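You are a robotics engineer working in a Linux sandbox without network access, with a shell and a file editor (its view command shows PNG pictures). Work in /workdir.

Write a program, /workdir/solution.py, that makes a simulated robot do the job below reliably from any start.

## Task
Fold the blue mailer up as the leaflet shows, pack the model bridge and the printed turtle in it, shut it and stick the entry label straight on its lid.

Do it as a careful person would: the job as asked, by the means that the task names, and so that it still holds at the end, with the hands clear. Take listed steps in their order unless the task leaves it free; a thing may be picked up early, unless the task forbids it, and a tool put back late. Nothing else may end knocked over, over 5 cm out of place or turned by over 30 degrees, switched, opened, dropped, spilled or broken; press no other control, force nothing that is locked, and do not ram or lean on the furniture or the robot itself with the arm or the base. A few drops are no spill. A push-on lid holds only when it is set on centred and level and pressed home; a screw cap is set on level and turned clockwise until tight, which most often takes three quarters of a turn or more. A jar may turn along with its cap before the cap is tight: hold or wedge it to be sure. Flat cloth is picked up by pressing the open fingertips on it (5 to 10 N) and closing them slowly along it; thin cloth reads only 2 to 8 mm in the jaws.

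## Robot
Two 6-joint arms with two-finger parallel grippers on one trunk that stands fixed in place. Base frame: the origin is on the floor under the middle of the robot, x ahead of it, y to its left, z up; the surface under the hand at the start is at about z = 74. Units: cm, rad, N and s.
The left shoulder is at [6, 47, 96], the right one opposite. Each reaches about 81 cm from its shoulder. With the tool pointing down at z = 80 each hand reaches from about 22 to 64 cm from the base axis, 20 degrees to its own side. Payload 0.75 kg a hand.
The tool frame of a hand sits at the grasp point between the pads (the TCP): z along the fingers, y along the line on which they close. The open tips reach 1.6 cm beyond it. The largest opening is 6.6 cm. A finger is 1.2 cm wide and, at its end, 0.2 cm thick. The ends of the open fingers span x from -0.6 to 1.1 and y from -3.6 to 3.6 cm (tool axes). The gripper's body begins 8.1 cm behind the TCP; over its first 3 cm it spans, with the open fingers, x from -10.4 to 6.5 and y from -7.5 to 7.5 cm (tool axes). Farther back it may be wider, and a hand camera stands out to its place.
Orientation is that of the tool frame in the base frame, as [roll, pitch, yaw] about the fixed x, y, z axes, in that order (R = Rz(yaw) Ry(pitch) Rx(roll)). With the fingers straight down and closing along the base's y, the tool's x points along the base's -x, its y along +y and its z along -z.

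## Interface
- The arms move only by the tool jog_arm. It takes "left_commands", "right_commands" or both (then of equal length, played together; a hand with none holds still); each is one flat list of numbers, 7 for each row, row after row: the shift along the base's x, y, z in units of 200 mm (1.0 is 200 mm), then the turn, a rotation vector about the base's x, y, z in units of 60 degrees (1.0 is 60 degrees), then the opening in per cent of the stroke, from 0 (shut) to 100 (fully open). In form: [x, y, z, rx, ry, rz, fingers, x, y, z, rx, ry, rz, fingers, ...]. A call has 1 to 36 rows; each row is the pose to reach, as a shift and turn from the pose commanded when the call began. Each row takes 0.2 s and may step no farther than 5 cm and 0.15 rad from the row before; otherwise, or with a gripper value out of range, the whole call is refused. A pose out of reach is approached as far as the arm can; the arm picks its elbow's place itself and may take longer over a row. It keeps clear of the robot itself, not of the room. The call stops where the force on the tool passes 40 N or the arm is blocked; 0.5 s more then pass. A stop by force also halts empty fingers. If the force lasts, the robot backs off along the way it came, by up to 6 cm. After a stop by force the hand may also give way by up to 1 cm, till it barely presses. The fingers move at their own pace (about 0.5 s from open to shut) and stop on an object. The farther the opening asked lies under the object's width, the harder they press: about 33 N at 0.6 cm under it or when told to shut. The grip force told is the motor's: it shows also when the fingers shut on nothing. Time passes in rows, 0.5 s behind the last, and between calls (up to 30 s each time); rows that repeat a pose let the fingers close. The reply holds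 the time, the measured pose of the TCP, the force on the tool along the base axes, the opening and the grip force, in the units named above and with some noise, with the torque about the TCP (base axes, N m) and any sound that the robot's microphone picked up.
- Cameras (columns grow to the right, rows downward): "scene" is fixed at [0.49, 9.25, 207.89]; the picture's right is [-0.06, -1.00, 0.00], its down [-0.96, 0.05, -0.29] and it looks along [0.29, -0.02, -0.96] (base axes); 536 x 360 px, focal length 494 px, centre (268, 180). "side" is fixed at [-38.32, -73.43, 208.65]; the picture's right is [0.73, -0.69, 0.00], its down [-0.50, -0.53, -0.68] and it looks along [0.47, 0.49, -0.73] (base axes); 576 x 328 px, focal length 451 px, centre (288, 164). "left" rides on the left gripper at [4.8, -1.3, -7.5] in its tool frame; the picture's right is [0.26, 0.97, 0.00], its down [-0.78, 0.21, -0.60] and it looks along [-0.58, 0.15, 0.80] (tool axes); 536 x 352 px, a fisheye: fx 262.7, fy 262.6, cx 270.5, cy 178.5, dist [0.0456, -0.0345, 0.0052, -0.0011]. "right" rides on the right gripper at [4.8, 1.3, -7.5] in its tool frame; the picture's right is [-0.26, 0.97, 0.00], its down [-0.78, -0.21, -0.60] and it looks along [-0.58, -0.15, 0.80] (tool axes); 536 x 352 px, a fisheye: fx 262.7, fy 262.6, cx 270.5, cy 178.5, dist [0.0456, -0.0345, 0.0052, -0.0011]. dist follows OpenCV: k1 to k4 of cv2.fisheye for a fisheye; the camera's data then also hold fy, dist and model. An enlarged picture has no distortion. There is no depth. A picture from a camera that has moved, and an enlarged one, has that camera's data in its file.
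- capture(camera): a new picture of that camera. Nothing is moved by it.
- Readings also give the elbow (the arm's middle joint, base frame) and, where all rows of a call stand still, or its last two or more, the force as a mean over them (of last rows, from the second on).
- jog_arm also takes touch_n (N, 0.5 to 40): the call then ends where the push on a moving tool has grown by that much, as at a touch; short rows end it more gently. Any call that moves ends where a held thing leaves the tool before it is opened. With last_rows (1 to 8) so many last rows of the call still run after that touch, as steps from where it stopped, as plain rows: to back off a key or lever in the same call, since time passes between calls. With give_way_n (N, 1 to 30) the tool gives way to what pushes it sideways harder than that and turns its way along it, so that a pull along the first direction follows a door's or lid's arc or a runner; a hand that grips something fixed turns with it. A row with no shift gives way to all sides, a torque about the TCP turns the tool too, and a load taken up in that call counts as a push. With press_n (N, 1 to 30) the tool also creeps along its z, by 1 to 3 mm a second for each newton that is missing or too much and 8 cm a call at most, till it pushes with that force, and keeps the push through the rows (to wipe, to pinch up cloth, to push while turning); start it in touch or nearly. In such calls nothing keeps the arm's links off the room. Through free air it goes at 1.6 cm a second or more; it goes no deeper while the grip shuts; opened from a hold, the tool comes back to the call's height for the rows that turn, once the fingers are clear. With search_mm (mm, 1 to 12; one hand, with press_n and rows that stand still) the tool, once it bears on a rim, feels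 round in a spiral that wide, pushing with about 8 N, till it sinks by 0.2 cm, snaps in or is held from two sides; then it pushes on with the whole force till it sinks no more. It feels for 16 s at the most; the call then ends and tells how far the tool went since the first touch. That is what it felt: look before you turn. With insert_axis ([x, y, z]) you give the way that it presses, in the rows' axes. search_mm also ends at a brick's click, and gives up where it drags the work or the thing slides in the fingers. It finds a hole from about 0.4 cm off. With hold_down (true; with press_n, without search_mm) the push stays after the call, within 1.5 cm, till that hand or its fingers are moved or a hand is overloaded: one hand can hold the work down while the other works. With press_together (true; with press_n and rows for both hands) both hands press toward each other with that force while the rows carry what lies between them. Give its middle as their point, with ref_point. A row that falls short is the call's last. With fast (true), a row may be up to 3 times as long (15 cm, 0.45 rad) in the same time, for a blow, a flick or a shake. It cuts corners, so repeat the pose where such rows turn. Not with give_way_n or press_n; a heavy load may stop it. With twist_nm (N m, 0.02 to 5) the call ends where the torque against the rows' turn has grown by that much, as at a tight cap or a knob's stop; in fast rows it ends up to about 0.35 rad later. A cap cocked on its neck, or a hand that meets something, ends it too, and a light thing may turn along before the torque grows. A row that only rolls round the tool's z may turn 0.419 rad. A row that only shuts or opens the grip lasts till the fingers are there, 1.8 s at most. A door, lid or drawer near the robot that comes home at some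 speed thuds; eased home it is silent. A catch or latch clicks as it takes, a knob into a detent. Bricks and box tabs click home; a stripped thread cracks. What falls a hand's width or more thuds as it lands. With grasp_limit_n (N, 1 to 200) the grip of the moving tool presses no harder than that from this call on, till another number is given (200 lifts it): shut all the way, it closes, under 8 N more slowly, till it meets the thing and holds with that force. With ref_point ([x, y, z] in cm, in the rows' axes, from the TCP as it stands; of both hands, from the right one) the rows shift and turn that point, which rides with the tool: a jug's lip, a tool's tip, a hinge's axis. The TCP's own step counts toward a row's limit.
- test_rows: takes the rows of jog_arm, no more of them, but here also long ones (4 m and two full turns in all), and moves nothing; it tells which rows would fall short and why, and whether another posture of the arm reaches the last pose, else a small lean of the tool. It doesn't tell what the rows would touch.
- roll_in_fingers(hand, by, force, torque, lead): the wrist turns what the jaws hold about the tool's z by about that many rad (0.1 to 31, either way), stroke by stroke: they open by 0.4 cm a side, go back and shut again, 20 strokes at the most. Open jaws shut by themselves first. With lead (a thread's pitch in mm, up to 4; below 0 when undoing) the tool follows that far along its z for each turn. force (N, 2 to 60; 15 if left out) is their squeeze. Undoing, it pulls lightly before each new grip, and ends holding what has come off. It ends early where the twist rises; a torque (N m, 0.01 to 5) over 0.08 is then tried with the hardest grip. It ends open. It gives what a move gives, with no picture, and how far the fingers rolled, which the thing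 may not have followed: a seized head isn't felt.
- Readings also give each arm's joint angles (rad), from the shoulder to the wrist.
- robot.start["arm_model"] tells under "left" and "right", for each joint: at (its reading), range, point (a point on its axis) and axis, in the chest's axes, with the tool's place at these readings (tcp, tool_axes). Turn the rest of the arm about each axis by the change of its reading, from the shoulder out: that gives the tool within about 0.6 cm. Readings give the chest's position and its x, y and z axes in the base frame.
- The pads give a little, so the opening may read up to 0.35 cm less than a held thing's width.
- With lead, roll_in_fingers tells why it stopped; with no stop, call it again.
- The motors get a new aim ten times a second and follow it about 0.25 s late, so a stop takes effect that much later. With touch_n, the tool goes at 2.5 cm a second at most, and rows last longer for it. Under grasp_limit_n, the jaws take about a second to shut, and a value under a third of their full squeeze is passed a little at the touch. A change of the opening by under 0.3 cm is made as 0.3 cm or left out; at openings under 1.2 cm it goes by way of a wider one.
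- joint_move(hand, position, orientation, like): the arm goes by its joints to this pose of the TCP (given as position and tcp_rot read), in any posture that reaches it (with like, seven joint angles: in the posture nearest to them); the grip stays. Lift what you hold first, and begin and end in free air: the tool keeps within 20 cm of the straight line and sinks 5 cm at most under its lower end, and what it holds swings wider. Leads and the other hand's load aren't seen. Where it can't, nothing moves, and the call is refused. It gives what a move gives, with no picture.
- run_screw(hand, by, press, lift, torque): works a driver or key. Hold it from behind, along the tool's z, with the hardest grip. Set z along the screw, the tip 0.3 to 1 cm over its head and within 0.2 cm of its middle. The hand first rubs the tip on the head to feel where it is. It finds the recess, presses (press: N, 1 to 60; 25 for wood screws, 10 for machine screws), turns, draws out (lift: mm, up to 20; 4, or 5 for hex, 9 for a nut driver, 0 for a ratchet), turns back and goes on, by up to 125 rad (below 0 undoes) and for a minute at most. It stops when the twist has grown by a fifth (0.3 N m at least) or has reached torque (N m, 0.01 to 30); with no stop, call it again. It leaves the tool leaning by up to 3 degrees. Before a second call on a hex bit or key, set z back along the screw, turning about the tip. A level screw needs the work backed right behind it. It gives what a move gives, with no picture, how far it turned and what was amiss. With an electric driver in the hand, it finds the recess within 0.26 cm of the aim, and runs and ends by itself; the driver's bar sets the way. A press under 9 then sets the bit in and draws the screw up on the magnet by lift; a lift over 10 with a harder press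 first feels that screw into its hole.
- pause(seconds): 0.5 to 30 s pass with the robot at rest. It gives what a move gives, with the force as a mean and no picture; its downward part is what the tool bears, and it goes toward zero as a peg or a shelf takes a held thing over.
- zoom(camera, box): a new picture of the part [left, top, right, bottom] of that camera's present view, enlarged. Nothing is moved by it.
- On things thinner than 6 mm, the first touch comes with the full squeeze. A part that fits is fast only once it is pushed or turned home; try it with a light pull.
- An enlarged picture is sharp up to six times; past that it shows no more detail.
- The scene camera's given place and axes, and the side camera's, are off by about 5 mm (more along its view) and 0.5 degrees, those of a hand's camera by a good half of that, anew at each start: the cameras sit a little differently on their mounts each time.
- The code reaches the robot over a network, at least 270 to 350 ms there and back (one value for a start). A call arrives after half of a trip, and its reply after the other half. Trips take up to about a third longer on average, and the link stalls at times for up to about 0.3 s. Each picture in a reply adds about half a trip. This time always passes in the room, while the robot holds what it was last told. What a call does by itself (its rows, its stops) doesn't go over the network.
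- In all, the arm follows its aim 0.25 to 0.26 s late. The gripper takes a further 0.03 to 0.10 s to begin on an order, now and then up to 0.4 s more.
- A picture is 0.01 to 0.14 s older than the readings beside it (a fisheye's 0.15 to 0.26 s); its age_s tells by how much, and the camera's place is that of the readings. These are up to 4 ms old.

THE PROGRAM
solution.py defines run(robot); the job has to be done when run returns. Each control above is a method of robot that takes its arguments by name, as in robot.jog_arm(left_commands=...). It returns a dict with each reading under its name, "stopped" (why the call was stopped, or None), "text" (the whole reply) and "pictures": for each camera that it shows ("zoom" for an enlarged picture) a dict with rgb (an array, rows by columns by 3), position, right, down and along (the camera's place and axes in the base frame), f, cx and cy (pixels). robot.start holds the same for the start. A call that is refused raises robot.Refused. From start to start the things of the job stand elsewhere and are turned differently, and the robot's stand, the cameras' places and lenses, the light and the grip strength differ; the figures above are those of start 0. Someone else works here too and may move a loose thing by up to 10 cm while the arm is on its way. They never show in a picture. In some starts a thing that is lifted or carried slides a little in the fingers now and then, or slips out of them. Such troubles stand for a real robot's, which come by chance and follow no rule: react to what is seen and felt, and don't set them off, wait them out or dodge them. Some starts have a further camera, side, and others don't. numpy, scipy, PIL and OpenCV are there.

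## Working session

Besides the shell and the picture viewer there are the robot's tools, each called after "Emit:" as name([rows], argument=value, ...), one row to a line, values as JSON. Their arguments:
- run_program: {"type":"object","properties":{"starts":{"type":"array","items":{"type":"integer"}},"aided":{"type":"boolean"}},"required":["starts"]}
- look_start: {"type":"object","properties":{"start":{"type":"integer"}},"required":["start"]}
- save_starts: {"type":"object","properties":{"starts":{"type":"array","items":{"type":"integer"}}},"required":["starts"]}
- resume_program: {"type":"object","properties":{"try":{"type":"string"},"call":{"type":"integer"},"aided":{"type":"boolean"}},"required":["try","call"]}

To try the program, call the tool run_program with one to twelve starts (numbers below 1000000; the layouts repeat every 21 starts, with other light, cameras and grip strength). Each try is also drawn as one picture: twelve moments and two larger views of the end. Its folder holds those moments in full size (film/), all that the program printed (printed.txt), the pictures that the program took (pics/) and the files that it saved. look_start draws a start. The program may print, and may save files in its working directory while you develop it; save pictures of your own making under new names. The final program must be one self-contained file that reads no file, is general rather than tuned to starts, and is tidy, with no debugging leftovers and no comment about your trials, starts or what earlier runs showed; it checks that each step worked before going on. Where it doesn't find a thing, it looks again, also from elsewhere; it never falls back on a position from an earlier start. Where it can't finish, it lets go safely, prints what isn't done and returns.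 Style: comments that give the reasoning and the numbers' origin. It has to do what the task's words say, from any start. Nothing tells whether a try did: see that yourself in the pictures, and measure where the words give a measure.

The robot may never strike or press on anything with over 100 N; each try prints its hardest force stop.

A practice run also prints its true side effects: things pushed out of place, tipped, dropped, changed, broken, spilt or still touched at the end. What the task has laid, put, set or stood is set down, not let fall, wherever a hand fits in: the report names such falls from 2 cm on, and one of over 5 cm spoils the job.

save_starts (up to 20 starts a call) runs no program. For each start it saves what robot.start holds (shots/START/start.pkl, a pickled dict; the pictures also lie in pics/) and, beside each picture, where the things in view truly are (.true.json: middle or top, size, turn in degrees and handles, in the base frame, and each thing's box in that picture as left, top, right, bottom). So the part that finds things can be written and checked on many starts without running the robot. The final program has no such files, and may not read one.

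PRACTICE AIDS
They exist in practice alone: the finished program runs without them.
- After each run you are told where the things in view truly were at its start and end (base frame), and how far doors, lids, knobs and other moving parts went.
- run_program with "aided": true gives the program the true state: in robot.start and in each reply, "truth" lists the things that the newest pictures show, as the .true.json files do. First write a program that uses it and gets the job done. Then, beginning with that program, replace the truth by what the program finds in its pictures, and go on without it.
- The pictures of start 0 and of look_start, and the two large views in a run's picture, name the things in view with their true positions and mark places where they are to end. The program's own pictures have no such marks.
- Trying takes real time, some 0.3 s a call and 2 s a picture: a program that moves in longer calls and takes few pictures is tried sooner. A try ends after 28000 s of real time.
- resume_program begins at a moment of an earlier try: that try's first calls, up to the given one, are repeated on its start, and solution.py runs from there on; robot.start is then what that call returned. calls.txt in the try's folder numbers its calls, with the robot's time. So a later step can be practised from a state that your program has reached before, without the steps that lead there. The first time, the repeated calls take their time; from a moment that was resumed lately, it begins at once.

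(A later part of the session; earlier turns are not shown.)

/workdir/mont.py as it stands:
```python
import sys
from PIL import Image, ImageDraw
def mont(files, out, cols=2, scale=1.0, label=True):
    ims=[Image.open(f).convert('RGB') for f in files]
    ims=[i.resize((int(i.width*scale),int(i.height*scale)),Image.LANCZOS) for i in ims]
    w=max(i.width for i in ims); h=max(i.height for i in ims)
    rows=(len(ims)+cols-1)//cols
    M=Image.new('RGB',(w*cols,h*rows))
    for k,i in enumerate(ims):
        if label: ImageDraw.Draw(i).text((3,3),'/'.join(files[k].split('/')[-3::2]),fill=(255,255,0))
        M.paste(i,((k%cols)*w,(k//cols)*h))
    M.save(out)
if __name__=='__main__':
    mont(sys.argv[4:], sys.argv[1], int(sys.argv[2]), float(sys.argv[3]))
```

Emit:
run_program(starts=[160,161,162,163,164,165,166,167,168])

```text
start 160: the program ran to its end; ended at 1180 s after 482 calls; force stops 0; side effects: none; picture: runs/125_start160/film.png
truly, at the start (base frame, cm): blue mailer middle [29.8, -9.0, 74.1], turned -75.0 degrees; model bridge middle [44.5, 15.3, 74.9], turned 132.0 degrees; blue mailer inside top [30.2, -8.9, 74.3], turned -75.0 degrees; printed turtle middle [46.8, 26.4, 74.8], turned -13.0 degrees; entry label middle [47.8, -35.9, 81.5], turned -108.0 degrees; blue mailer right outer wall middle [32.8, -20.3, 74.1], turned to -0.0 degrees (shut 90.0, open 0.0); blue mailer right back ear middle [39.6, -17.3, 74.1], turned to 0.0 degrees (shut 90.0, open 0.0); blue mailer back wall middle [37.1, -7.1, 74.1], turned to -0.0 degrees (shut 90.0, open 0.0); blue mailer right wall top middle [33.7, -23.4, 74.1], turned to -0.0 degrees (shut 90.0, open 0.0); blue mailer left back ear middle [34.2, 3.0, 74.1], turned to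 0.0 degrees (shut 90.0, open 0.0); blue mailer right front ear middle [25.4, -21.1, 74.1], turned to -0.0 degrees (shut 90.0, open 0.0); blue mailer front wall middle [22.6, -10.9, 74.1], turned to 0.0 degrees (shut 90.0, open 0.0); blue mailer left lid wing middle [41.7, 4.2, 74.1], turned to 0.0 degrees (shut 90.0, open 0.0); blue mailer left wall top middle [26.0, 5.4, 74.1], turned to -0.0 degrees (shut 90.0, open 0.0); blue mailer left inner wall middle [25.2, 8.3, 74.1], turned to -0.0 degrees (shut 90.0, open 0.0); blue mailer right inner wall middle [34.4, -26.4, 74.1], turned to -0.0 degrees (shut 90.0, open 0.0)
truly, at the end (base frame, cm): blue mailer middle [38.5, -5.7, 74.1], turned -87.0 degrees; model bridge middle [38.4, -3.1, 75.2], turned -86.0 degrees; blue mailer inside top [38.9, -5.7, 74.3], turned -87.0 degrees; printed turtle middle [39.7, -9.4, 75.1], turned 2.0 degrees; entry label middle [38.4, -7.6, 79.8], turned -88.0 degrees; label feeder middle [52.4, -37.4, 77.7], turned -108.0 degrees; blue mailer right wall top middle [39.0, -14.2, 79.9], turned to 89.2 degrees (shut 90.0, open 0.0); blue mailer right front ear middle [36.3, -14.4, 76.9], turned to 89.4 degrees (shut 90.0, open 0.0); blue mailer right outer wall middle [39.0, -14.6, 77.0], turned to 89.5 degrees (shut 90.0, open 0.0); blue mailer right inner wall middle [39.0, -13.9, 77.1], turned to 90.1 degrees (shut 90.0, open 0.0); blue mailer right lid wing middle [39.1, -13.4, 77.6], turned to 91.4 degrees (shut 90.0, open 0.0); blue mailer right back ear middle [41.6, -14.1, 76.8], turned to 89.4 degrees (shut 90.0, open 0.0)
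truly, parts that move: blue mailer right outer wall turns from 90 (shut) to 0 (open) degrees: -0 at the start, -0 to 90.5 on the way, 89.5 at the end; blue mailer right back ear turns from 90 (shut) to 0 (open) degrees: 0 at the start, -76.8 to 154.8 on the way, 89.4 at the end; blue mailer back wall turns from 90 (shut) to 0 (open) degrees: -0 at the start, -0 to 160.6 on the way, 91.3 at the end; blue mailer right wall top turns from 90 (shut) to 0 (open) degrees: -0 at the start, -0.1 to 91.4 on the way, 89.2 at the end; blue mailer left back ear turns from 90 (shut) to 0 (open) degrees: 0 at the start, -77.4 to 156.9 on the way, 89.4 at the end; blue mailer right front ear turns from 90 (shut) to 0 (open) degrees: -0 at the start, -27.8 to 155.7 on the way, 89.4 at the end; blue mailer front wall turns from 90 (shut) to 0 (open) degrees: 0 at the start, 0 to 148.3 on the way, 89.1 at the end; blue mailer left lid wing turns from 90 (shut) to 0 (open) degrees: 0 at the start, 0 to 155.6 on the way, 92.7 at the end
The mailer is folded, packed, shut and labelled.

start 161: the simulator could not run this start; take another

start 162: the program ran to its end; ended at 1307 s after 523 calls; force stops 0; side effects: none; picture: runs/125_start162/film.png
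truly, at the start (base frame, cm): blue mailer middle [31.4, 3.0, 74.1], turned -90.0 degrees; model bridge middle [40.3, 29.0, 74.9], turned 64.0 degrees; blue mailer inside top [31.8, 3.0, 74.3], turned -90.0 degrees; printed turtle middle [52.0, 28.6, 74.8], turned -155.0 degrees; entry label middle [45.5, -19.0, 81.5], turned -125.0 degrees; blue mailer right outer wall middle [31.5, -8.7, 74.1], turned to -0.0 degrees (shut 90.0, open 0.0); blue mailer right wall top middle [31.5, -11.9, 74.1], turned to -0.0 degrees (shut 90.0, open 0.0); blue mailer right back ear middle [38.8, -7.4, 74.1], turned to 0.0 degrees (shut 90.0, open 0.0); blue mailer right inner wall middle [31.5, -15.0, 74.1], turned to -0.0 degrees (shut 90.0, open 0.0); blue mailer right front ear middle [24.1, -7.6, 74.1], turned to -0.0 degrees (shut 90.0, open 0.0); blue mailer right lid wing middle [46.3, -6.6, 74.1], turned to 0.0 degrees (shut 90.0, open 0.0); blue mailer back wall middle [38.9, 3.1, 74.1], turned to -0.0 degrees (shut 90.0, open 0.0); blue mailer front wall middle [23.9, 2.9, 74.1], turned to 0.0 degrees (shut 90.0, open 0.0); label feeder middle [49.4, -21.8, 77.7], turned -125.0 degrees; blue mailer lid middle [46.2, 3.1, 74.1], turned to -0.0 degrees (shut 90.0, open 0.0); blue mailer left inner wall middle [31.2, 21.0, 74.1], turned to -0.0 degrees (shut 90.0, open 0.0)
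truly, at the end (base frame, cm): blue mailer middle [42.3, 0.0, 74.1], turned -101.0 degrees; model bridge middle [42.5, 2.9, 75.2], turned -101.0 degrees; blue mailer inside top [42.7, -0.1, 74.3], turned -101.0 degrees; printed turtle middle [41.9, -3.5, 75.1], turned -11.0 degrees; entry label middle [41.8, -1.6, 79.8], turned -101.0 degrees; label feeder middle [49.4, -21.8, 77.7], turned -125.0 degrees
truly, parts that move: blue mailer right outer wall turns from 90 (shut) to 0 (open) degrees: -0 at the start, -0 to 90.5 on the way, 89.5 at the end; blue mailer right wall top turns from 90 (shut) to 0 (open) degrees: -0 at the start, -0.2 to 93.4 on the way, 91.6 at the end; blue mailer right back ear turns from 90 (shut) to 0 (open) degrees: 0 at the start, -75 to 162.7 on the way, 89.4 at the end; blue mailer right inner wall turns from 90 (shut) to 0 (open) degrees: -0 at the start, -0 to 110.5 on the way, 87.7 at the end; blue mailer right front ear turns from 90 (shut) to 0 (open) degrees: -0 at the start, -8.4 to 156.7 on the way, 89.4 at the end; blue mailer right lid wing turns from 90 (shut) to 0 (open) degrees: 0 at the start, -7.6 to 151.4 on the way, 90.1 at the end; blue mailer back wall turns from 90 (shut) to 0 (open) degrees: -0 at the start, -0 to 160.2 on the way, 91.3 at the end; blue mailer front wall turns from 90 (shut) to 0 (open) degrees: 0 at the start, 0 to 140.5 on the way, 89.1 at the end
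The mailer is folded, packed, shut and labelled.

start 163: the program ran to its end; ended at 1189 s after 487 calls; force stops 0; side effects: none; picture: runs/125_start163/film.png
truly, at the start (base frame, cm): blue mailer middle [33.4, -4.8, 74.1], turned -92.0 degrees; model bridge middle [43.3, 13.5, 74.9], turned -117.0 degrees; blue mailer inside top [33.8, -4.8, 74.3], turned -92.0 degrees; printed turtle middle [46.2, 24.2, 74.8], turned -172.0 degrees; entry label middle [45.3, -29.4, 81.5], turned -119.0 degrees; blue mailer left inner wall middle [34.0, 13.1, 74.1], turned to -0.0 degrees (shut 90.0, open 0.0); blue mailer left wall top middle [33.9, 10.0, 74.1], turned to -0.0 degrees (shut 90.0, open 0.0); blue mailer left outer wall middle [33.8, 6.9, 74.1], turned to -0.0 degrees (shut 90.0, open 0.0); blue mailer left front ear middle [26.4, 5.9, 74.1], turned to -0.0 degrees (shut 90.0, open 0.0); blue mailer left back ear middle [41.1, 5.4, 74.1], turned to 0.0 degrees (shut 90.0, open 0.0); blue mailer left lid wing middle [48.6, 4.4, 74.1], turned to 0.0 degrees (shut 90.0, open 0.0); blue mailer right outer wall middle [33.1, -16.5, 74.1], turned to -0.0 degrees (shut 90.0, open 0.0); blue mailer front wall middle [26.0, -4.6, 74.1], turned to 0.0 degrees (shut 90.0, open 0.0); blue mailer back wall middle [40.9, -5.1, 74.1], turned to -0.0 degrees (shut 90.0, open 0.0); blue mailer right front ear middle [25.8, -15.1, 74.1], turned to -0.0 degrees (shut 90.0, open 0.0); blue mailer right wall top middle [33.0, -19.7, 74.1], turned to -0.0 degrees (shut 90.0, open 0.0)
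truly, at the end (base frame, cm): blue mailer middle [38.2, -6.1, 74.1], turned -85.0 degrees; model bridge middle [38.0, -3.5, 75.2], turned 96.0 degrees; blue mailer inside top [38.6, -6.1, 74.3], turned -85.0 degrees; printed turtle middle [38.3, -9.8, 75.1], turned -175.0 degrees; entry label middle [38.2, -7.8, 79.8], turned -85.0 degrees; label feeder middle [49.5, -31.8, 77.7], turned -119.0 degrees; blue mailer right wall top middle [39.0, -14.6, 79.8], turned to 93.1 degrees (shut 90.0, open 0.0); blue mailer right front ear middle [36.3, -14.9, 76.9], turned to 89.4 degrees (shut 90.0, open 0.0); blue mailer right outer wall middle [39.0, -15.0, 77.0], turned to 89.5 degrees (shut 90.0, open 0.0); blue mailer right inner wall middle [38.9, -14.2, 77.0], turned to 86.1 degrees (shut 90.0, open 0.0); blue mailer right lid wing middle [39.1, -13.8, 77.6], turned to 90.8 degrees (shut 90.0, open 0.0); blue mailer right back ear middle [41.6, -14.4, 76.8], turned to 89.4 degrees (shut 90.0, open 0.0)
truly, parts that move: blue mailer left inner wall turns from 90 (shut) to 0 (open) degrees: -0 at the start, -0 to 128.2 on the way, 89.4 at the end; blue mailer left wall top turns from 90 (shut) to 0 (open) degrees: -0 at the start, -0.1 to 91.6 on the way, 89.9 at the end; blue mailer left outer wall turns from 90 (shut) to 0 (open) degrees: -0 at the start, -0 to 90.5 on the way, 89.5 at the end; blue mailer left front ear turns from 90 (shut) to 0 (open) degrees: -0 at the start, -20.9 to 158 on the way, 89.4 at the end; blue mailer left back ear turns from 90 (shut) to 0 (open) degrees: 0 at the start, -77.4 to 155.4 on the way, 89.4 at the end; blue mailer left lid wing turns from 90 (shut) to 0 (open) degrees: 0 at the start, 0 to 152.7 on the way, 89.7 at the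 end; blue mailer right outer wall turns from 90 (shut) to 0 (open) degrees: -0 at the start, -0 to 90.5 on the way, 89.5 at the end; blue mailer front wall turns from 90 (shut) to 0 (open) degrees: 0 at the start, 0 to 145.8 on the way, 89.1 at the end
The mailer is folded, packed, shut and labelled.

start 164: the program ran to its end; ended at 1200 s after 481 calls; force stops 0; side effects: none; picture: runs/125_start164/film.png
truly, at the start (base frame, cm): blue mailer middle [39.4, 3.1, 74.1], turned -65.0 degrees; model bridge middle [64.3, 27.1, 74.9], turned -36.0 degrees; blue mailer inside top [39.8, 3.3, 74.3], turned -65.0 degrees; printed turtle middle [34.6, 30.2, 74.8], turned -130.0 degrees; entry label middle [54.4, -20.7, 81.5], turned -79.0 degrees; blue mailer right front ear middle [37.2, -9.5, 74.1], turned to -0.0 degrees (shut 90.0, open 0.0); blue mailer front wall middle [32.6, 0.0, 74.1], turned to 0.0 degrees (shut 90.0, open 0.0); blue mailer right outer wall middle [44.3, -7.5, 74.1], turned to -0.0 degrees (shut 90.0, open 0.0); blue mailer right wall top middle [45.7, -10.4, 74.1], turned to -0.0 degrees (shut 90.0, open 0.0); blue mailer right inner wall middle [47.0, -13.2, 74.1], turned to -0.0 degrees (shut 90.0, open 0.0); blue mailer left lid wing middle [48.8, 18.2, 74.1], turned to 0.0 degrees (shut 90.0, open 0.0); blue mailer left inner wall middle [31.9, 19.4, 74.1], turned to -0.0 degrees (shut 90.0, open 0.0); blue mailer left back ear middle [41.7, 15.7, 74.1], turned to 0.0 degrees (shut 90.0, open 0.0); blue mailer left wall top middle [33.2, 16.6, 74.1], turned to -0.0 degrees (shut 90.0, open 0.0); blue mailer right back ear middle [50.5, -3.3, 74.1], turned to 0.0 degrees (shut 90.0, open 0.0); blue mailer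 left outer wall middle [34.5, 13.7, 74.1], turned to -0.0 degrees (shut 90.0, open 0.0)
truly, at the end (base frame, cm): blue mailer middle [38.0, -2.9, 74.1], turned -101.0 degrees; model bridge middle [38.5, -0.5, 75.2], turned -103.0 degrees; blue mailer inside top [38.4, -2.9, 74.3], turned -101.0 degrees; printed turtle middle [38.0, -6.6, 75.1], turned -11.0 degrees; entry label middle [37.6, -4.7, 79.8], turned -101.0 degrees; blue mailer right wall top middle [36.3, -11.2, 79.8], turned to 91.4 degrees (shut 90.0, open 0.0); blue mailer right outer wall middle [36.2, -11.5, 77.0], turned to 89.5 degrees (shut 90.0, open 0.0); blue mailer right front ear middle [33.7, -10.7, 76.9], turned to 89.4 degrees (shut 90.0, open 0.0); blue mailer right back ear middle [38.8, -11.7, 76.8], turned to 89.4 degrees (shut 90.0, open 0.0); blue mailer right inner wall middle [36.4, -10.8, 77.1], turned to 87.9 degrees (shut 90.0, open 0.0)
truly, parts that move: blue mailer right front ear turns from 90 (shut) to 0 (open) degrees: -0 at the start, -24.3 to 156.8 on the way, 89.4 at the end; blue mailer front wall turns from 90 (shut) to 0 (open) degrees: 0 at the start, 0 to 147 on the way, 89.1 at the end; blue mailer right outer wall turns from 90 (shut) to 0 (open) degrees: -0 at the start, -0 to 90.5 on the way, 89.5 at the end; blue mailer right wall top turns from 90 (shut) to 0 (open) degrees: -0 at the start, -0.2 to 92.9 on the way, 91.4 at the end; blue mailer right inner wall turns from 90 (shut) to 0 (open) degrees: -0 at the start, -0 to 110.5 on the way, 87.9 at the end; blue mailer left lid wing turns from 90 (shut) to 0 (open) degrees: 0 at the start, 0 to 150.6 on the way, 89.5 at the end; blue mailer left inner wall turns from 90 (shut) to 0 (open) degrees: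 -0 at the start, -0 to 108.3 on the way, 86.3 at the end; blue mailer left back ear turns from 90 (shut) to 0 (open) degrees: 0 at the start, -77.6 to 156.7 on the way, 89.4 at the end
The mailer is folded, packed, shut and labelled.

start 165: the program ran to its end; ended at 1242 s after 500 calls; force stops 0; side effects: none; picture: runs/125_start165/film.png
truly, at the start (base frame, cm): blue mailer middle [39.8, 17.8, 74.1], turned -107.0 degrees; model bridge middle [55.5, 33.5, 74.9], turned -151.0 degrees; blue mailer inside top [40.2, 17.7, 74.3], turned -107.0 degrees; printed turtle middle [40.5, 44.3, 74.8], turned -52.0 degrees; entry label middle [46.5, -22.7, 81.5], turned -66.0 degrees; blue mailer right inner wall middle [34.5, 0.6, 74.1], turned to -0.0 degrees (shut 90.0, open 0.0); blue mailer right wall top middle [35.5, 3.6, 74.1], turned to -0.0 degrees (shut 90.0, open 0.0); blue mailer right outer wall middle [36.4, 6.6, 74.1], turned to -0.0 degrees (shut 90.0, open 0.0); blue mailer right front ear middle [29.7, 9.9, 74.1], turned to -0.0 degrees (shut 90.0, open 0.0); blue mailer right back ear middle [43.8, 5.6, 74.1], turned to 0.0 degrees (shut 90.0, open 0.0); blue mailer front wall middle [32.7, 20.0, 74.1], turned to 0.0 degrees (shut 90.0, open 0.0); blue mailer right lid wing middle [51.1, 4.1, 74.1], turned to 0.0 degrees (shut 90.0, open 0.0); blue mailer left front ear middle [35.9, 30.0, 74.1], turned to -0.0 degrees (shut 90.0, open 0.0); blue mailer back wall middle [47.0, 15.6, 74.1], turned to -0.0 degrees (shut 90.0, open 0.0); blue mailer left wall top middle [44.2, 32.0, 74.1], turned to -0.0 degrees (shut 90.0, open 0.0); blue mailer left inner wall middle [45.1, 35.0, 74.1], turned to -0.0 degrees (shut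 90.0, open 0.0)
truly, at the end (base frame, cm): blue mailer middle [38.5, -1.6, 74.1], turned -100.0 degrees; model bridge middle [39.3, 1.1, 75.4], turned 79.0 degrees; blue mailer inside top [38.9, -1.7, 74.3], turned -100.0 degrees; printed turtle middle [37.6, -4.8, 75.1], turned 171.0 degrees; entry label middle [38.3, -3.6, 79.8], turned -100.0 degrees; label feeder middle [50.8, -20.8, 77.7], turned -66.0 degrees; blue mailer right wall top middle [37.1, -10.0, 79.9], turned to 89.6 degrees (shut 90.0, open 0.0)
truly, parts that move: blue mailer right inner wall turns from 90 (shut) to 0 (open) degrees: -0 at the start, -0 to 111.7 on the way, 89.7 at the end; blue mailer right wall top turns from 90 (shut) to 0 (open) degrees: -0 at the start, -0.2 to 91.4 on the way, 89.6 at the end; blue mailer right outer wall turns from 90 (shut) to 0 (open) degrees: -0 at the start, -0 to 90.5 on the way, 89.5 at the end; blue mailer right front ear turns from 90 (shut) to 0 (open) degrees: -0 at the start, -12.4 to 156.2 on the way, 89.4 at the end; blue mailer right back ear turns from 90 (shut) to 0 (open) degrees: 0 at the start, -76.9 to 160.3 on the way, 89.4 at the end; blue mailer front wall turns from 90 (shut) to 0 (open) degrees: 0 at the start, 0 to 142.4 on the way, 89.1 at the end; blue mailer right lid wing turns from 90 (shut) to 0 (open) degrees: 0 at the start, -7.3 to 153.5 on the way, 91.4 at the end; blue mailer left front ear turns from 90 (shut) to 0 (open) degrees: -0 at the start, -12.4 to 160.6 on the way, 89.4 at the end
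The mailer is folded, packed, shut and labelled.

start 166: the program ran to its end; ended at 1184 s after 490 calls; force stops 0; side effects: none; picture: runs/125_start166/film.png
truly, at the start (base frame, cm): blue mailer middle [36.9, 4.8, 74.1], turned -91.0 degrees; model bridge middle [38.9, 35.0, 74.9], turned 71.0 degrees; blue mailer inside top [37.3, 4.8, 74.3], turned -91.0 degrees; printed turtle middle [52.4, 36.6, 74.8], turned 14.0 degrees; entry label middle [50.8, -24.1, 81.5], turned -113.0 degrees; blue mailer left inner wall middle [37.2, 22.8, 74.1], turned to -0.0 degrees (shut 90.0, open 0.0); blue mailer left wall top middle [37.2, 19.7, 74.1], turned to -0.0 degrees (shut 90.0, open 0.0); blue mailer left outer wall middle [37.1, 16.5, 74.1], turned to -0.0 degrees (shut 90.0, open 0.0); blue mailer left back ear middle [44.4, 15.2, 74.1], turned to 0.0 degrees (shut 90.0, open 0.0); blue mailer left front ear middle [29.7, 15.5, 74.1], turned to -0.0 degrees (shut 90.0, open 0.0); blue mailer left lid wing middle [51.9, 14.3, 74.1], turned to 0.0 degrees (shut 90.0, open 0.0); blue mailer right front ear middle [29.3, -5.5, 74.1], turned to -0.0 degrees (shut 90.0, open 0.0); blue mailer front wall middle [29.4, 5.0, 74.1], turned to 0.0 degrees (shut 90.0, open 0.0); blue mailer right outer wall middle [36.7, -6.9, 74.1], turned to -0.0 degrees (shut 90.0, open 0.0); blue mailer right wall top middle [36.6, -10.1, 74.1], turned to -0.0 degrees (shut 90.0, open 0.0); blue mailer right inner wall middle [36.5, -13.2, 74.1], turned to -0.0 degrees (shut 90.0, open 0.0)
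truly, at the end (base frame, cm): blue mailer middle [37.5, -6.2, 74.1], turned -86.0 degrees; model bridge middle [37.7, -3.4, 75.2], turned 94.0 degrees; blue mailer inside top [37.9, -6.1, 74.3], turned -86.0 degrees; printed turtle middle [37.4, -9.6, 75.1], turned -176.0 degrees; entry label middle [37.5, -7.9, 79.8], turned -86.0 degrees; blue mailer right wall top middle [38.0, -14.7, 79.8], turned to 90.7 degrees (shut 90.0, open 0.0); blue mailer right front ear middle [35.4, -14.8, 76.9], turned to 89.4 degrees (shut 90.0, open 0.0); blue mailer right outer wall middle [38.1, -15.0, 77.0], turned to 89.5 degrees (shut 90.0, open 0.0); label feeder middle [55.2, -25.9, 77.7], turned -113.0 degrees; blue mailer right inner wall middle [38.0, -14.3, 77.1], turned to 88.5 degrees (shut 90.0, open 0.0); blue mailer right lid wing middle [38.2, -13.9, 77.6], turned to 88.9 degrees (shut 90.0, open 0.0); blue mailer right back ear middle [40.6, -14.5, 76.8], turned to 89.4 degrees (shut 90.0, open 0.0)
truly, parts that move: blue mailer left inner wall turns from 90 (shut) to 0 (open) degrees: -0 at the start, -0 to 99.9 on the way, 86.7 at the end; blue mailer left wall top turns from 90 (shut) to 0 (open) degrees: -0 at the start, -0.1 to 98.5 on the way, 92.6 at the end; blue mailer left outer wall turns from 90 (shut) to 0 (open) degrees: -0 at the start, -0 to 90.4 on the way, 89.5 at the end; blue mailer left back ear turns from 90 (shut) to 0 (open) degrees: 0 at the start, -78.1 to 159 on the way, 89.4 at the end; blue mailer left front ear turns from 90 (shut) to 0 (open) degrees: -0 at the start, -23.1 to 158 on the way, 89.4 at the end; blue mailer left lid wing turns from 90 (shut) to 0 (open) degrees: 0 at the start, 0 to 152.9 on the way, 91 at the end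; blue mailer right front ear turns from 90 (shut) to 0 (open) degrees: -0 at the start, -23.1 to 159.4 on the way, 89.4 at the end; blue mailer front wall turns from 90 (shut) to 0 (open) degrees: 0 at the start, 0 to 146.6 on the way, 89.1 at the end
The mailer is folded, packed, shut and labelled.

start 167: the program ran to its end; ended at 1309 s after 532 calls; force stops 0; side effects: none; picture: runs/125_start167/film.png
truly, at the start (base frame, cm): blue mailer middle [32.6, -7.4, 74.1], turned -93.0 degrees; model bridge middle [28.2, 28.3, 74.9], turned 95.0 degrees; blue mailer inside top [33.0, -7.4, 74.3], turned -93.0 degrees; printed turtle middle [58.2, 18.2, 74.8], turned 46.0 degrees; entry label middle [48.5, -33.5, 81.5], turned -55.0 degrees; blue mailer left inner wall middle [33.5, 10.6, 74.1], turned to -0.0 degrees (shut 90.0, open 0.0); blue mailer left wall top middle [33.4, 7.5, 74.1], turned to -0.0 degrees (shut 90.0, open 0.0); blue mailer left outer wall middle [33.2, 4.3, 74.1], turned to -0.0 degrees (shut 90.0, open 0.0); blue mailer right outer wall middle [32.0, -19.1, 74.1], turned to -0.0 degrees (shut 90.0, open 0.0); blue mailer left front ear middle [25.8, 3.5, 74.1], turned to -0.0 degrees (shut 90.0, open 0.0); blue mailer back wall middle [40.1, -7.8, 74.1], turned to -0.0 degrees (shut 90.0, open 0.0); blue mailer right back ear middle [39.4, -18.3, 74.1], turned to 0.0 degrees (shut 90.0, open 0.0); blue mailer front wall middle [25.1, -7.0, 74.1], turned to 0.0 degrees (shut 90.0, open 0.0); blue mailer right front ear middle [24.7, -17.5, 74.1], turned to -0.0 degrees (shut 90.0, open 0.0); blue mailer right wall top middle [31.8, -22.3, 74.1], turned to -0.0 degrees (shut 90.0, open 0.0); blue mailer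 left back ear middle [40.5, 2.7, 74.1], turned to 0.0 degrees (shut 90.0, open 0.0)
truly, at the end (base frame, cm): blue mailer middle [38.3, -1.1, 74.1], turned -99.0 degrees; model bridge middle [38.5, 1.9, 75.2], turned 82.0 degrees; blue mailer inside top [38.7, -1.2, 74.3], turned -99.0 degrees; printed turtle middle [37.2, -4.3, 75.1], turned 169.0 degrees; entry label middle [38.3, -2.7, 79.8], turned -99.0 degrees; label feeder middle [52.5, -30.7, 77.7], turned -55.0 degrees
truly, parts that move: blue mailer left inner wall turns from 90 (shut) to 0 (open) degrees: -0 at the start, -0 to 134.7 on the way, 86.6 at the end; blue mailer left wall top turns from 90 (shut) to 0 (open) degrees: -0 at the start, -0.1 to 94.5 on the way, 92.6 at the end; blue mailer left outer wall turns from 90 (shut) to 0 (open) degrees: -0 at the start, -0.1 to 90.5 on the way, 89.5 at the end; blue mailer right outer wall turns from 90 (shut) to 0 (open) degrees: -0 at the start, -0.1 to 90.5 on the way, 89.5 at the end; blue mailer left front ear turns from 90 (shut) to 0 (open) degrees: -0 at the start, -21.8 to 159.1 on the way, 89.4 at the end; blue mailer back wall turns from 90 (shut) to 0 (open) degrees: -0 at the start, -0 to 160.8 on the way, 91.3 at the end; blue mailer right back ear turns from 90 (shut) to 0 (open) degrees: 0 at the start, -77.3 to 157 on the way, 89.4 at the end; blue mailer front wall turns from 90 (shut) to 0 (open) degrees: 0 at the start, 0 to 146.1 on the way, 89.1 at the end
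Once more: the hand cannot get at the bridge.
The mailer is folded, packed, shut and labelled.

start 168: the program ran to its end; ended at 1187 s after 489 calls; force stops 0; side effects: none; picture: runs/125_start168/film.png
truly, at the start (base frame, cm): blue mailer middle [30.5, 4.3, 74.1], turned -100.0 degrees; model bridge middle [44.1, 23.2, 74.9], turned -120.0 degrees; blue mailer inside top [30.9, 4.2, 74.3], turned -100.0 degrees; printed turtle middle [40.2, 38.0, 74.8], turned 129.0 degrees; entry label middle [48.7, -19.2, 81.5], turned -116.0 degrees; blue mailer right back ear middle [36.0, -7.3, 74.1], turned to 0.0 degrees (shut 90.0, open 0.0); blue mailer right outer wall middle [28.6, -7.2, 74.1], turned to -0.0 degrees (shut 90.0, open 0.0); blue mailer right wall top middle [28.0, -10.4, 74.1], turned to -0.0 degrees (shut 90.0, open 0.0); blue mailer back wall middle [37.9, 3.1, 74.1], turned to -0.0 degrees (shut 90.0, open 0.0); blue mailer right lid wing middle [43.5, -7.8, 74.1], turned to 0.0 degrees (shut 90.0, open 0.0); blue mailer right inner wall middle [27.5, -13.4, 74.1], turned to -0.0 degrees (shut 90.0, open 0.0); blue mailer lid middle [45.1, 1.9, 74.1], turned to -0.0 degrees (shut 90.0, open 0.0); blue mailer right front ear middle [21.5, -4.8, 74.1], turned to -0.0 degrees (shut 90.0, open 0.0); blue mailer front wall middle [23.1, 5.5, 74.1], turned to 0.0 degrees (shut 90.0, open 0.0); blue mailer tuck flap middle [52.0, 0.7, 74.1], turned to -0.0 degrees (shut 90.0, open 0.0); blue mailer left back ear middle [39.5, 13.4, 74.1], turned to 0.0 degrees (shut 90.0, open 0.0)
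truly, at the end (base frame, cm): blue mailer middle [36.6, -2.9, 74.1], turned -101.0 degrees; model bridge middle [37.6, -0.6, 75.2], turned -99.0 degrees; blue mailer inside top [37.0, -3.0, 74.3], turned -101.0 degrees; printed turtle middle [36.8, -6.7, 75.1], turned -12.0 degrees; entry label middle [36.1, -4.7, 79.8], turned -102.0 degrees; blue mailer right wall top middle [35.0, -11.3, 79.8], turned to 92.6 degrees (shut 90.0, open 0.0); label feeder middle [53.0, -21.3, 77.7], turned -116.0 degrees; blue mailer right outer wall middle [34.9, -11.6, 77.0], turned to 89.5 degrees (shut 90.0, open 0.0); blue mailer right front ear middle [32.3, -10.7, 76.9], turned to 89.4 degrees (shut 90.0, open 0.0); blue mailer right back ear middle [37.5, -11.7, 76.8], turned to 89.4 degrees (shut 90.0, open 0.0); blue mailer right inner wall middle [35.0, -10.9, 77.1], turned to 86.7 degrees (shut 90.0, open 0.0)
truly, parts that move: blue mailer right back ear turns from 90 (shut) to 0 (open) degrees: 0 at the start, -77.1 to 164.6 on the way, 89.4 at the end; blue mailer right outer wall turns from 90 (shut) to 0 (open) degrees: -0 at the start, -0 to 90.5 on the way, 89.5 at the end; blue mailer right wall top turns from 90 (shut) to 0 (open) degrees: -0 at the start, -0.1 to 93.9 on the way, 92.6 at the end; blue mailer back wall turns from 90 (shut) to 0 (open) degrees: -0 at the start, -0 to 161.2 on the way, 91.3 at the end; blue mailer right lid wing turns from 90 (shut) to 0 (open) degrees: 0 at the start, -8.7 to 156.2 on the way, 93.1 at the end; blue mailer right inner wall turns from 90 (shut) to 0 (open) degrees: -0 at the start, -0 to 108.9 on the way, 86.7 at the end; blue mailer lid turns from 90 (shut) to 0 (open) degrees: -0 at the start, -100.8 to 91.5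 on the way, 91.5 at the end; blue mailer right front ear turns from 90 (shut) to 0 (open) degrees: -0 at the start, -17.4 to 157.6 on the way, 89.4 at the end
The mailer is folded, packed, shut and labelled.
```

```bash
cd /workdir && ls runs | grep '^125' && python3 mont.py /tmp/b.png 4 0.7 $(for d in runs/125_start*; do [ -d $d/pics ] && ls $d/pics/*.png 2>/dev/null | tail -1; done)
```

```text
125_start160
125_start161
125_start162
125_start163
125_start164
125_start165
125_start166
125_start167
125_start168
```

View /tmp/b.png

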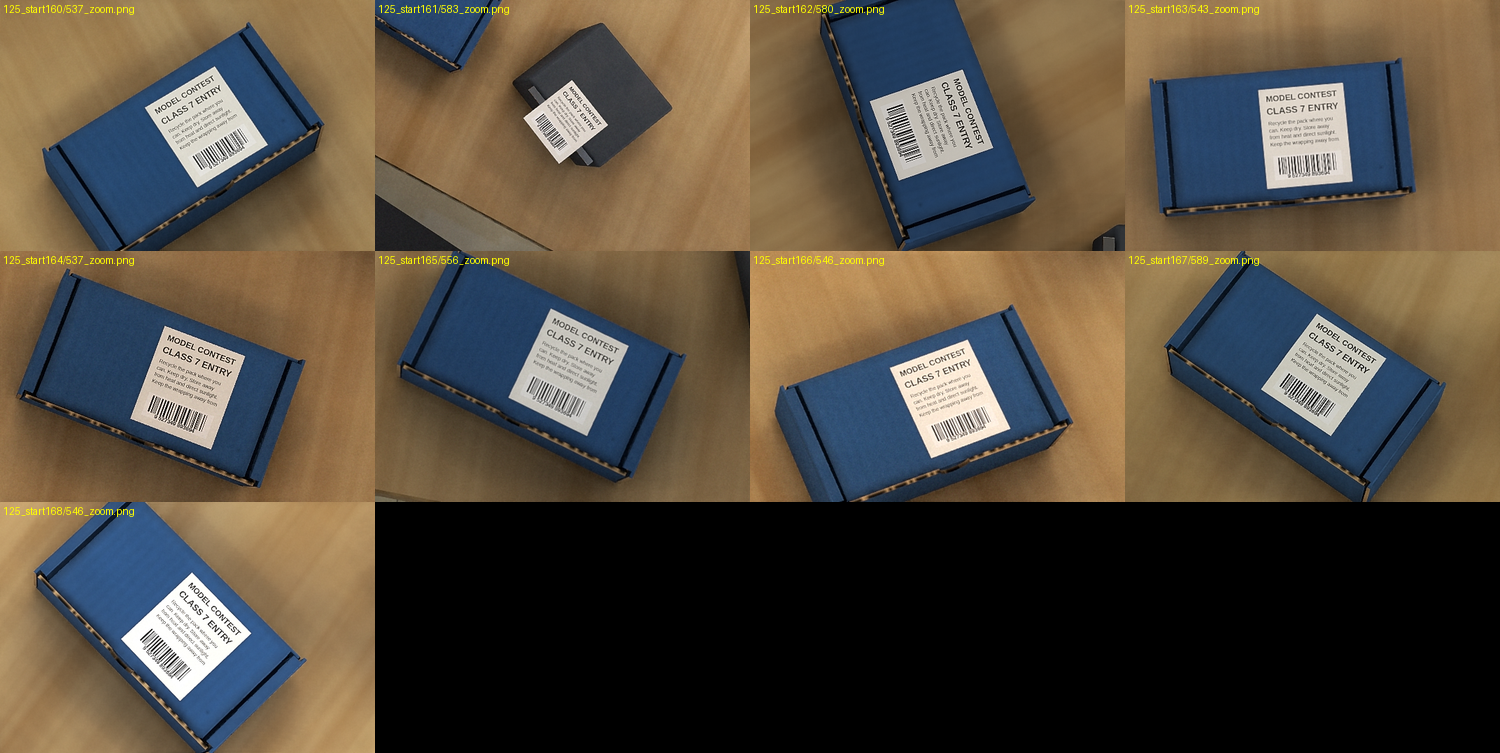

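View /workdir/runs/125_start165/film.png

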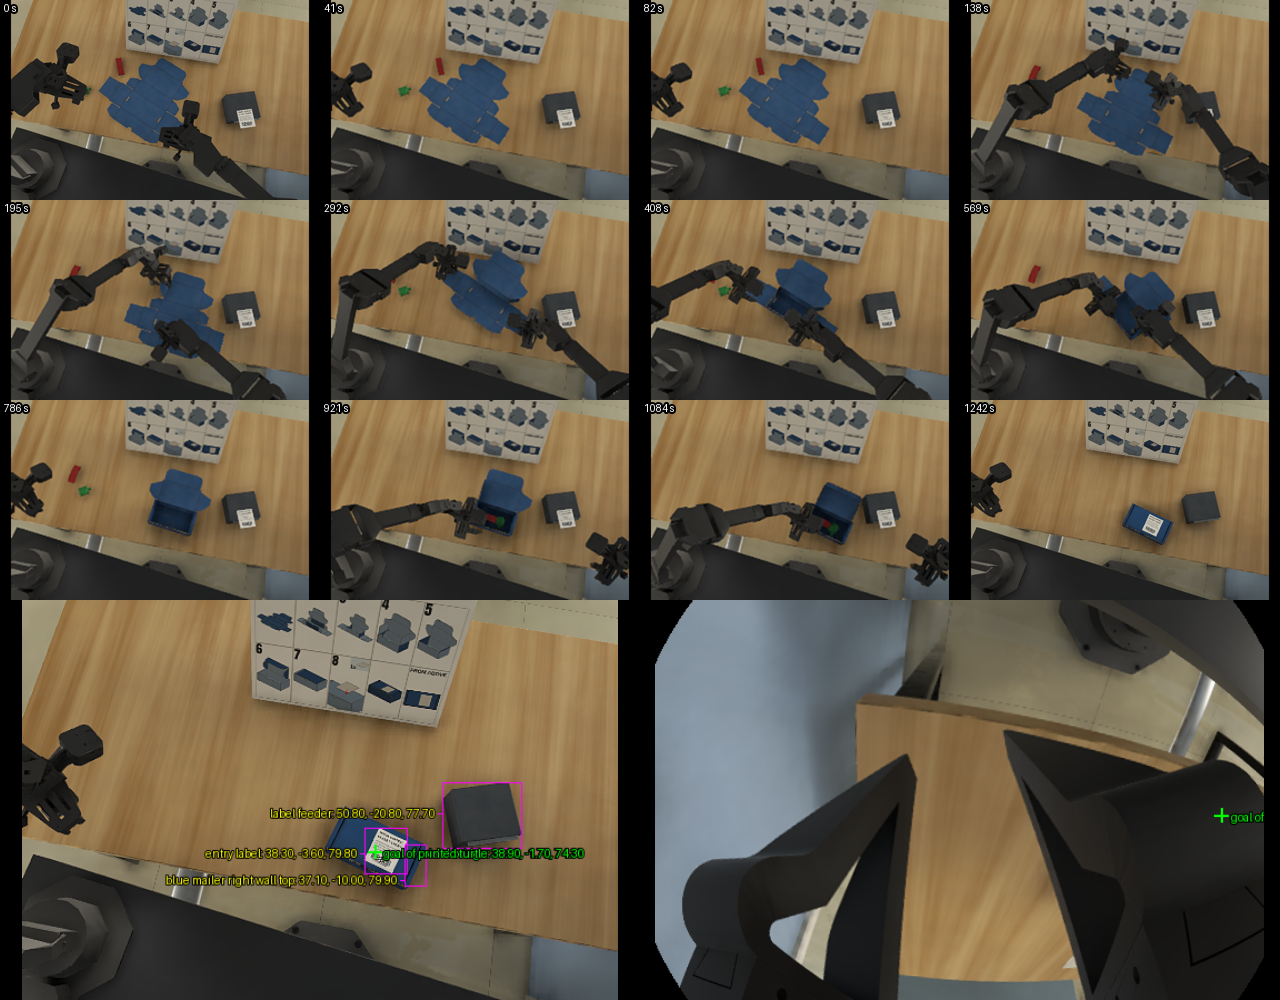

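```bash
cd /workdir && ls -la runs/125_start161 && cat runs/125_start161/printed.txt; tail -8 runs/125_start161/calls.txt | cut -c1-260; ls -la --time-style=full-iso runs/125_start161/pics | tail -5; for d in runs/125_start*; do echo $d $(stat -c %y $(ls $d/pics/*.png | head -1) | cut -c12-19) $(stat -c %y $(ls $d/pics/*.png | tail -1) | cut -c12-19); done; free -m; df -h /workdir | tail -1; cat /sys/fs/cgroup/memory.events 2>/dev/null
```

```text
total 192
drwxr-xr-x   4 agent agent   4096 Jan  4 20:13 .
drwxr-xr-x 267 agent agent  12288 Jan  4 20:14 ..
drwxr-xr-x   2 agent agent  36864 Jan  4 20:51 .link
drwxr-xr-x   2 agent agent  20480 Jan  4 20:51 pics
-rw-r--r--   1 agent agent      0 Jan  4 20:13 printed.txt
-rw-r--r--   1 agent agent 117280 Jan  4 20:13 solution.py
-rw-r--r-- 1 agent agent 282692 1970-01-01 00:00:00.000000000 +0000 581_zoom.png
-rw-r--r-- 1 agent agent    196 1970-01-01 00:00:00.000000000 +0000 582_zoom.json
-rw-r--r-- 1 agent agent 285497 1970-01-01 00:00:00.000000000 +0000 582_zoom.png
-rw-r--r-- 1 agent agent    197 1970-01-01 00:00:00.000000000 +0000 583_zoom.json
-rw-r--r-- 1 agent agent 291278 1970-01-01 00:00:00.000000000 +0000 583_zoom.png
runs/125_start160 00:00:00 00:00:00
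runs/125_start161 00:00:00 00:00:00
runs/125_start162 00:00:00 00:00:00
runs/125_start163 00:00:00 00:00:00
runs/125_start164 00:00:00 00:00:00
runs/125_start165 00:00:00 00:00:00
runs/125_start166 00:00:00 00:00:00
runs/125_start167 00:00:00 00:00:00
runs/125_start168 00:00:00 00:00:00
               total        used        free      shared  buff/cache   available
Mem:            3984         302        3710          13         190        3681
Swap:              0           0           0
/dev/vda        252G   16G   66G  20% /tail: cannot open 'runs/125_start161/calls.txt' for reading: No such file or directory
```

Emit:
run_program(starts=[161,182,203])

```text
start 161: the program ran to its end; ended at 1373 s after 543 calls; force stops 0; side effects: none; picture: runs/126_start161/film.png
truly, at the start (base frame, cm): blue mailer middle [37.8, 12.0, 74.1], turned -172.0 degrees; model bridge middle [35.0, 44.9, 74.9], turned 100.0 degrees; blue mailer inside top [37.9, 11.6, 74.3], turned -172.0 degrees; printed turtle middle [24.5, 37.9, 74.8], turned -34.0 degrees; entry label middle [35.6, -25.5, 81.5], turned -111.0 degrees; blue mailer right back ear middle [28.4, 3.3, 74.1], turned to 0.0 degrees (shut 90.0, open 0.0); blue mailer right lid wing middle [30.2, -4.0, 74.1], turned to 0.0 degrees (shut 90.0, open 0.0); blue mailer right outer wall middle [26.2, 10.4, 74.1], turned to -0.0 degrees (shut 90.0, open 0.0); blue mailer right wall top middle [23.1, 10.0, 74.1], turned to -0.0 degrees (shut 90.0, open 0.0); blue mailer back wall middle [38.9, 4.6, 74.1], turned to -0.0 degrees (shut 90.0, open 0.0); blue mailer lid middle [39.9, -2.7, 74.1], turned to -0.0 degrees (shut 90.0, open 0.0); blue mailer right inner wall middle [20.0, 9.6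, 74.1], turned to -0.0 degrees (shut 90.0, open 0.0); blue mailer tuck flap middle [40.8, -9.6, 74.1], turned to -0.0 degrees (shut 90.0, open 0.0); blue mailer right front ear middle [26.4, 17.9, 74.1], turned to -0.0 degrees (shut 90.0, open 0.0); blue mailer front wall middle [36.8, 19.4, 74.1], turned to 0.0 degrees (shut 90.0, open 0.0); blue mailer left lid wing middle [49.5, -1.3, 74.1], turned to 0.0 degrees (shut 90.0, open 0.0)
truly, at the end (base frame, cm): blue mailer middle [39.2, -4.3, 74.1], turned -90.0 degrees; model bridge middle [39.3, -1.4, 75.2], turned -91.0 degrees; blue mailer inside top [39.6, -4.3, 74.3], turned -90.0 degrees; printed turtle middle [38.7, -7.9, 75.1], turned 179.0 degrees; entry label middle [39.1, -6.2, 79.8], turned -90.0 degrees; label feeder middle [40.0, -27.3, 77.7], turned -111.0 degrees; blue mailer right wall top middle [39.2, -12.8, 79.8], turned to 91.0 degrees (shut 90.0, open 0.0); blue mailer right front ear middle [36.5, -12.8, 76.9], turned to 89.4 degrees (shut 90.0, open 0.0); blue mailer right outer wall middle [39.2, -13.1, 77.0], turned to 89.5 degrees (shut 90.0, open 0.0); blue mailer right inner wall middle [39.2, -12.4, 77.1], turned to 88.2 degrees (shut 90.0, open 0.0); blue mailer right lid wing middle [39.4, -11.9, 77.6], turned to 91.0 degrees (shut 90.0, open 0.0)
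truly, parts that move: blue mailer right back ear turns from 90 (shut) to 0 (open) degrees: 0 at the start, -77.9 to 156.2 on the way, 89.4 at the end; blue mailer right lid wing turns from 90 (shut) to 0 (open) degrees: 0 at the start, -7 to 153 on the way, 91 at the end; blue mailer right outer wall turns from 90 (shut) to 0 (open) degrees: -0 at the start, -0 to 90.4 on the way, 89.5 at the end; blue mailer right wall top turns from 90 (shut) to 0 (open) degrees: -0 at the start, -0.2 to 94 on the way, 91 at the end; blue mailer back wall turns from 90 (shut) to 0 (open) degrees: -0 at the start, -0.1 to 160.8 on the way, 91.3 at the end; blue mailer lid turns from 90 (shut) to 0 (open) degrees: -0 at the start, -98.1 to 91.5 on the way, 91.5 at the end; blue mailer right inner wall turns from 90 (shut) to 0 (open) degrees: -0 at the start, -0 to 110.5 on the way, 88.2 at the end; blue mailer tuck flap turns from 90 (shut) to 0 (open) degrees: -0 at the start, -0 to 126.9 on the way, 88 at the end
The mailer is folded, packed, shut and labelled.

start 182: the program ran to its end; ended at 1371 s after 551 calls; force stops 0; side effects: none; picture: runs/126_start182/film.png
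truly, at the start (base frame, cm): blue mailer middle [37.8, 12.0, 74.1], turned -172.0 degrees; model bridge middle [35.0, 44.9, 74.9], turned 100.0 degrees; blue mailer inside top [37.9, 11.6, 74.3], turned -172.0 degrees; printed turtle middle [24.5, 37.9, 74.8], turned -34.0 degrees; entry label middle [35.6, -25.5, 81.5], turned -111.0 degrees; blue mailer right lid wing middle [30.2, -4.0, 74.1], turned to 0.0 degrees (shut 90.0, open 0.0); blue mailer right back ear middle [28.4, 3.3, 74.1], turned to 0.0 degrees (shut 90.0, open 0.0); blue mailer lid middle [39.9, -2.7, 74.1], turned to -0.0 degrees (shut 90.0, open 0.0); blue mailer back wall middle [38.9, 4.6, 74.1], turned to -0.0 degrees (shut 90.0, open 0.0); blue mailer right outer wall middle [26.2, 10.4, 74.1], turned to -0.0 degrees (shut 90.0, open 0.0); blue mailer right wall top middle [23.1, 10.0, 74.1], turned to -0.0 degrees (shut 90.0, open 0.0); blue mailer front wall middle [36.8, 19.4, 74.1], turned to 0.0 degrees (shut 90.0, open 0.0); blue mailer right inner wall middle [20.0, 9.6, 74.1], turned to -0.0 degrees (shut 90.0, open 0.0); blue mailer tuck flap middle [40.8, -9.6, 74.1], turned to -0.0 degrees (shut 90.0, open 0.0); blue mailer right front ear middle [26.4, 17.9, 74.1], turned to -0.0 degrees (shut 90.0, open 0.0); blue mailer left front ear middle [47.2, 20.7, 74.1], turned to -0.0 degrees (shut 90.0, open 0.0)
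truly, at the end (base frame, cm): blue mailer middle [38.8, -4.2, 74.1], turned -89.0 degrees; model bridge middle [39.0, -2.1, 75.4], turned 92.0 degrees; blue mailer inside top [39.2, -4.2, 74.3], turned -89.0 degrees; printed turtle middle [39.7, -8.2, 75.1], turned -3.0 degrees; entry label middle [38.5, -6.0, 79.8], turned -91.0 degrees; label feeder middle [40.0, -27.3, 77.7], turned -111.0 degrees; blue mailer right wall top middle [38.9, -12.8, 79.8], turned to 91.0 degrees (shut 90.0, open 0.0); blue mailer right front ear middle [36.2, -12.8, 76.9], turned to 89.4 degrees (shut 90.0, open 0.0); blue mailer right outer wall middle [38.9, -13.1, 77.0], turned to 89.5 degrees (shut 90.0, open 0.0); blue mailer right inner wall middle [38.9, -12.4, 77.1], turned to 88.2 degrees (shut 90.0, open 0.0); blue mailer right lid wing middle [39.0, -11.8, 77.6], turned to 92.3 degrees (shut 90.0, open 0.0); blue mailer right back ear middle [41.4, -12.7, 76.8], turned to 89.4 degrees (shut 90.0, open 0.0)
truly, parts that move: blue mailer right lid wing turns from 90 (shut) to 0 (open) degrees: 0 at the start, -7 to 155 on the way, 92.3 at the end; blue mailer right back ear turns from 90 (shut) to 0 (open) degrees: 0 at the start, -76.1 to 157.2 on the way, 89.4 at the end; blue mailer lid turns from 90 (shut) to 0 (open) degrees: -0 at the start, -101.9 to 91.5 on the way, 91.5 at the end; blue mailer back wall turns from 90 (shut) to 0 (open) degrees: -0 at the start, -0 to 161 on the way, 91.3 at the end; blue mailer right outer wall turns from 90 (shut) to 0 (open) degrees: -0 at the start, -0 to 90.5 on the way, 89.5 at the end; blue mailer right wall top turns from 90 (shut) to 0 (open) degrees: -0 at the start, -0.2 to 92.8 on the way, 91 at the end; blue mailer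 front wall turns from 90 (shut) to 0 (open) degrees: 0 at the start, 0 to 147.8 on the way, 89.1 at the end; blue mailer right inner wall turns from 90 (shut) to 0 (open) degrees: -0 at the start, -0 to 111.3 on the way, 88.2 at the end
The mailer is folded, packed, shut and labelled.

start 203: the program ran to its end; ended at 1313 s after 525 calls; force stops 0; side effects: none; picture: runs/126_start203/film.png
truly, at the start (base frame, cm): blue mailer middle [37.8, 12.0, 74.1], turned -172.0 degrees; model bridge middle [35.0, 44.9, 74.9], turned 100.0 degrees; blue mailer inside top [37.9, 11.6, 74.3], turned -172.0 degrees; printed turtle middle [24.5, 37.9, 74.8], turned -34.0 degrees; entry label middle [35.6, -25.5, 81.5], turned -111.0 degrees; blue mailer right back ear middle [28.4, 3.3, 74.1], turned to 0.0 degrees (shut 90.0, open 0.0); blue mailer right lid wing middle [30.2, -4.0, 74.1], turned to 0.0 degrees (shut 90.0, open 0.0); blue mailer right outer wall middle [26.2, 10.4, 74.1], turned to -0.0 degrees (shut 90.0, open 0.0); blue mailer right wall top middle [23.1, 10.0, 74.1], turned to -0.0 degrees (shut 90.0, open 0.0); blue mailer back wall middle [38.9, 4.6, 74.1], turned to -0.0 degrees (shut 90.0, open 0.0); blue mailer right inner wall middle [20.0, 9.6, 74.1], turned to -0.0 degrees (shut 90.0, open 0.0); blue mailer lid middle [39.9, -2.7, 74.1], turned to -0.0 degrees (shut 90.0, open 0.0); blue mailer right front ear middle [26.4, 17.9, 74.1], turned to -0.0 degrees (shut 90.0, open 0.0); blue mailer tuck flap middle [40.8, -9.6, 74.1], turned to -0.0 degrees (shut 90.0, open 0.0); blue mailer front wall middle [36.8, 19.4, 74.1], turned to 0.0 degrees (shut 90.0, open 0.0); blue mailer left back ear middle [49.2, 6.2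, 74.1], turned to 0.0 degrees (shut 90.0, open 0.0)
truly, at the end (base frame, cm): blue mailer middle [38.7, -4.7, 74.1], turned -93.0 degrees; model bridge middle [39.4, -1.9, 75.4], turned 88.0 degrees; blue mailer inside top [39.1, -4.7, 74.3], turned -93.0 degrees; printed turtle middle [37.9, -7.9, 75.1], turned 176.0 degrees; entry label middle [38.3, -6.5, 79.8], turned -93.0 degrees; label feeder middle [40.0, -27.3, 77.7], turned -111.0 degrees; blue mailer right wall top middle [38.3, -13.2, 79.9], turned to 82.8 degrees (shut 90.0, open 0.0); blue mailer right front ear middle [35.6, -13.1, 76.9], turned to 89.4 degrees (shut 90.0, open 0.0); blue mailer right outer wall middle [38.3, -13.5, 77.0], turned to 89.5 degrees (shut 90.0, open 0.0); blue mailer right inner wall middle [38.3, -12.8, 77.2], turned to 96.4 degrees (shut 90.0, open 0.0); blue mailer right lid wing middle [38.5, -12.4, 77.6], turned to 88.9 degrees (shut 90.0, open 0.0); blue mailer right back ear middle [40.9, -13.3, 76.8], turned to 89.4 degrees (shut 90.0, open 0.0)
truly, parts that move: blue mailer right back ear turns from 90 (shut) to 0 (open) degrees: 0 at the start, -77 to 155.9 on the way, 89.4 at the end; blue mailer right lid wing turns from 90 (shut) to 0 (open) degrees: 0 at the start, -5.9 to 147.2 on the way, 88.9 at the end; blue mailer right outer wall turns from 90 (shut) to 0 (open) degrees: -0 at the start, -0 to 90.5 on the way, 89.5 at the end; blue mailer right wall top turns from 90 (shut) to 0 (open) degrees: -0 at the start, -0.1 to 84.7 on the way, 82.8 at the end; blue mailer back wall turns from 90 (shut) to 0 (open) degrees: -0 at the start, -0.1 to 161 on the way, 91.3 at the end; blue mailer right inner wall turns from 90 (shut) to 0 (open) degrees: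 -0 at the start, -0 to 125.7 on the way, 96.4 at the end; blue mailer lid turns from 90 (shut) to 0 (open) degrees: -0 at the start, -99.4 to 91.5 on the way, 91.5 at the end; blue mailer right front ear turns from 90 (shut) to 0 (open) degrees: -0 at the start, -22.4 to 158.9 on the way, 89.4 at the end
The mailer is folded, packed, shut and labelled.
```

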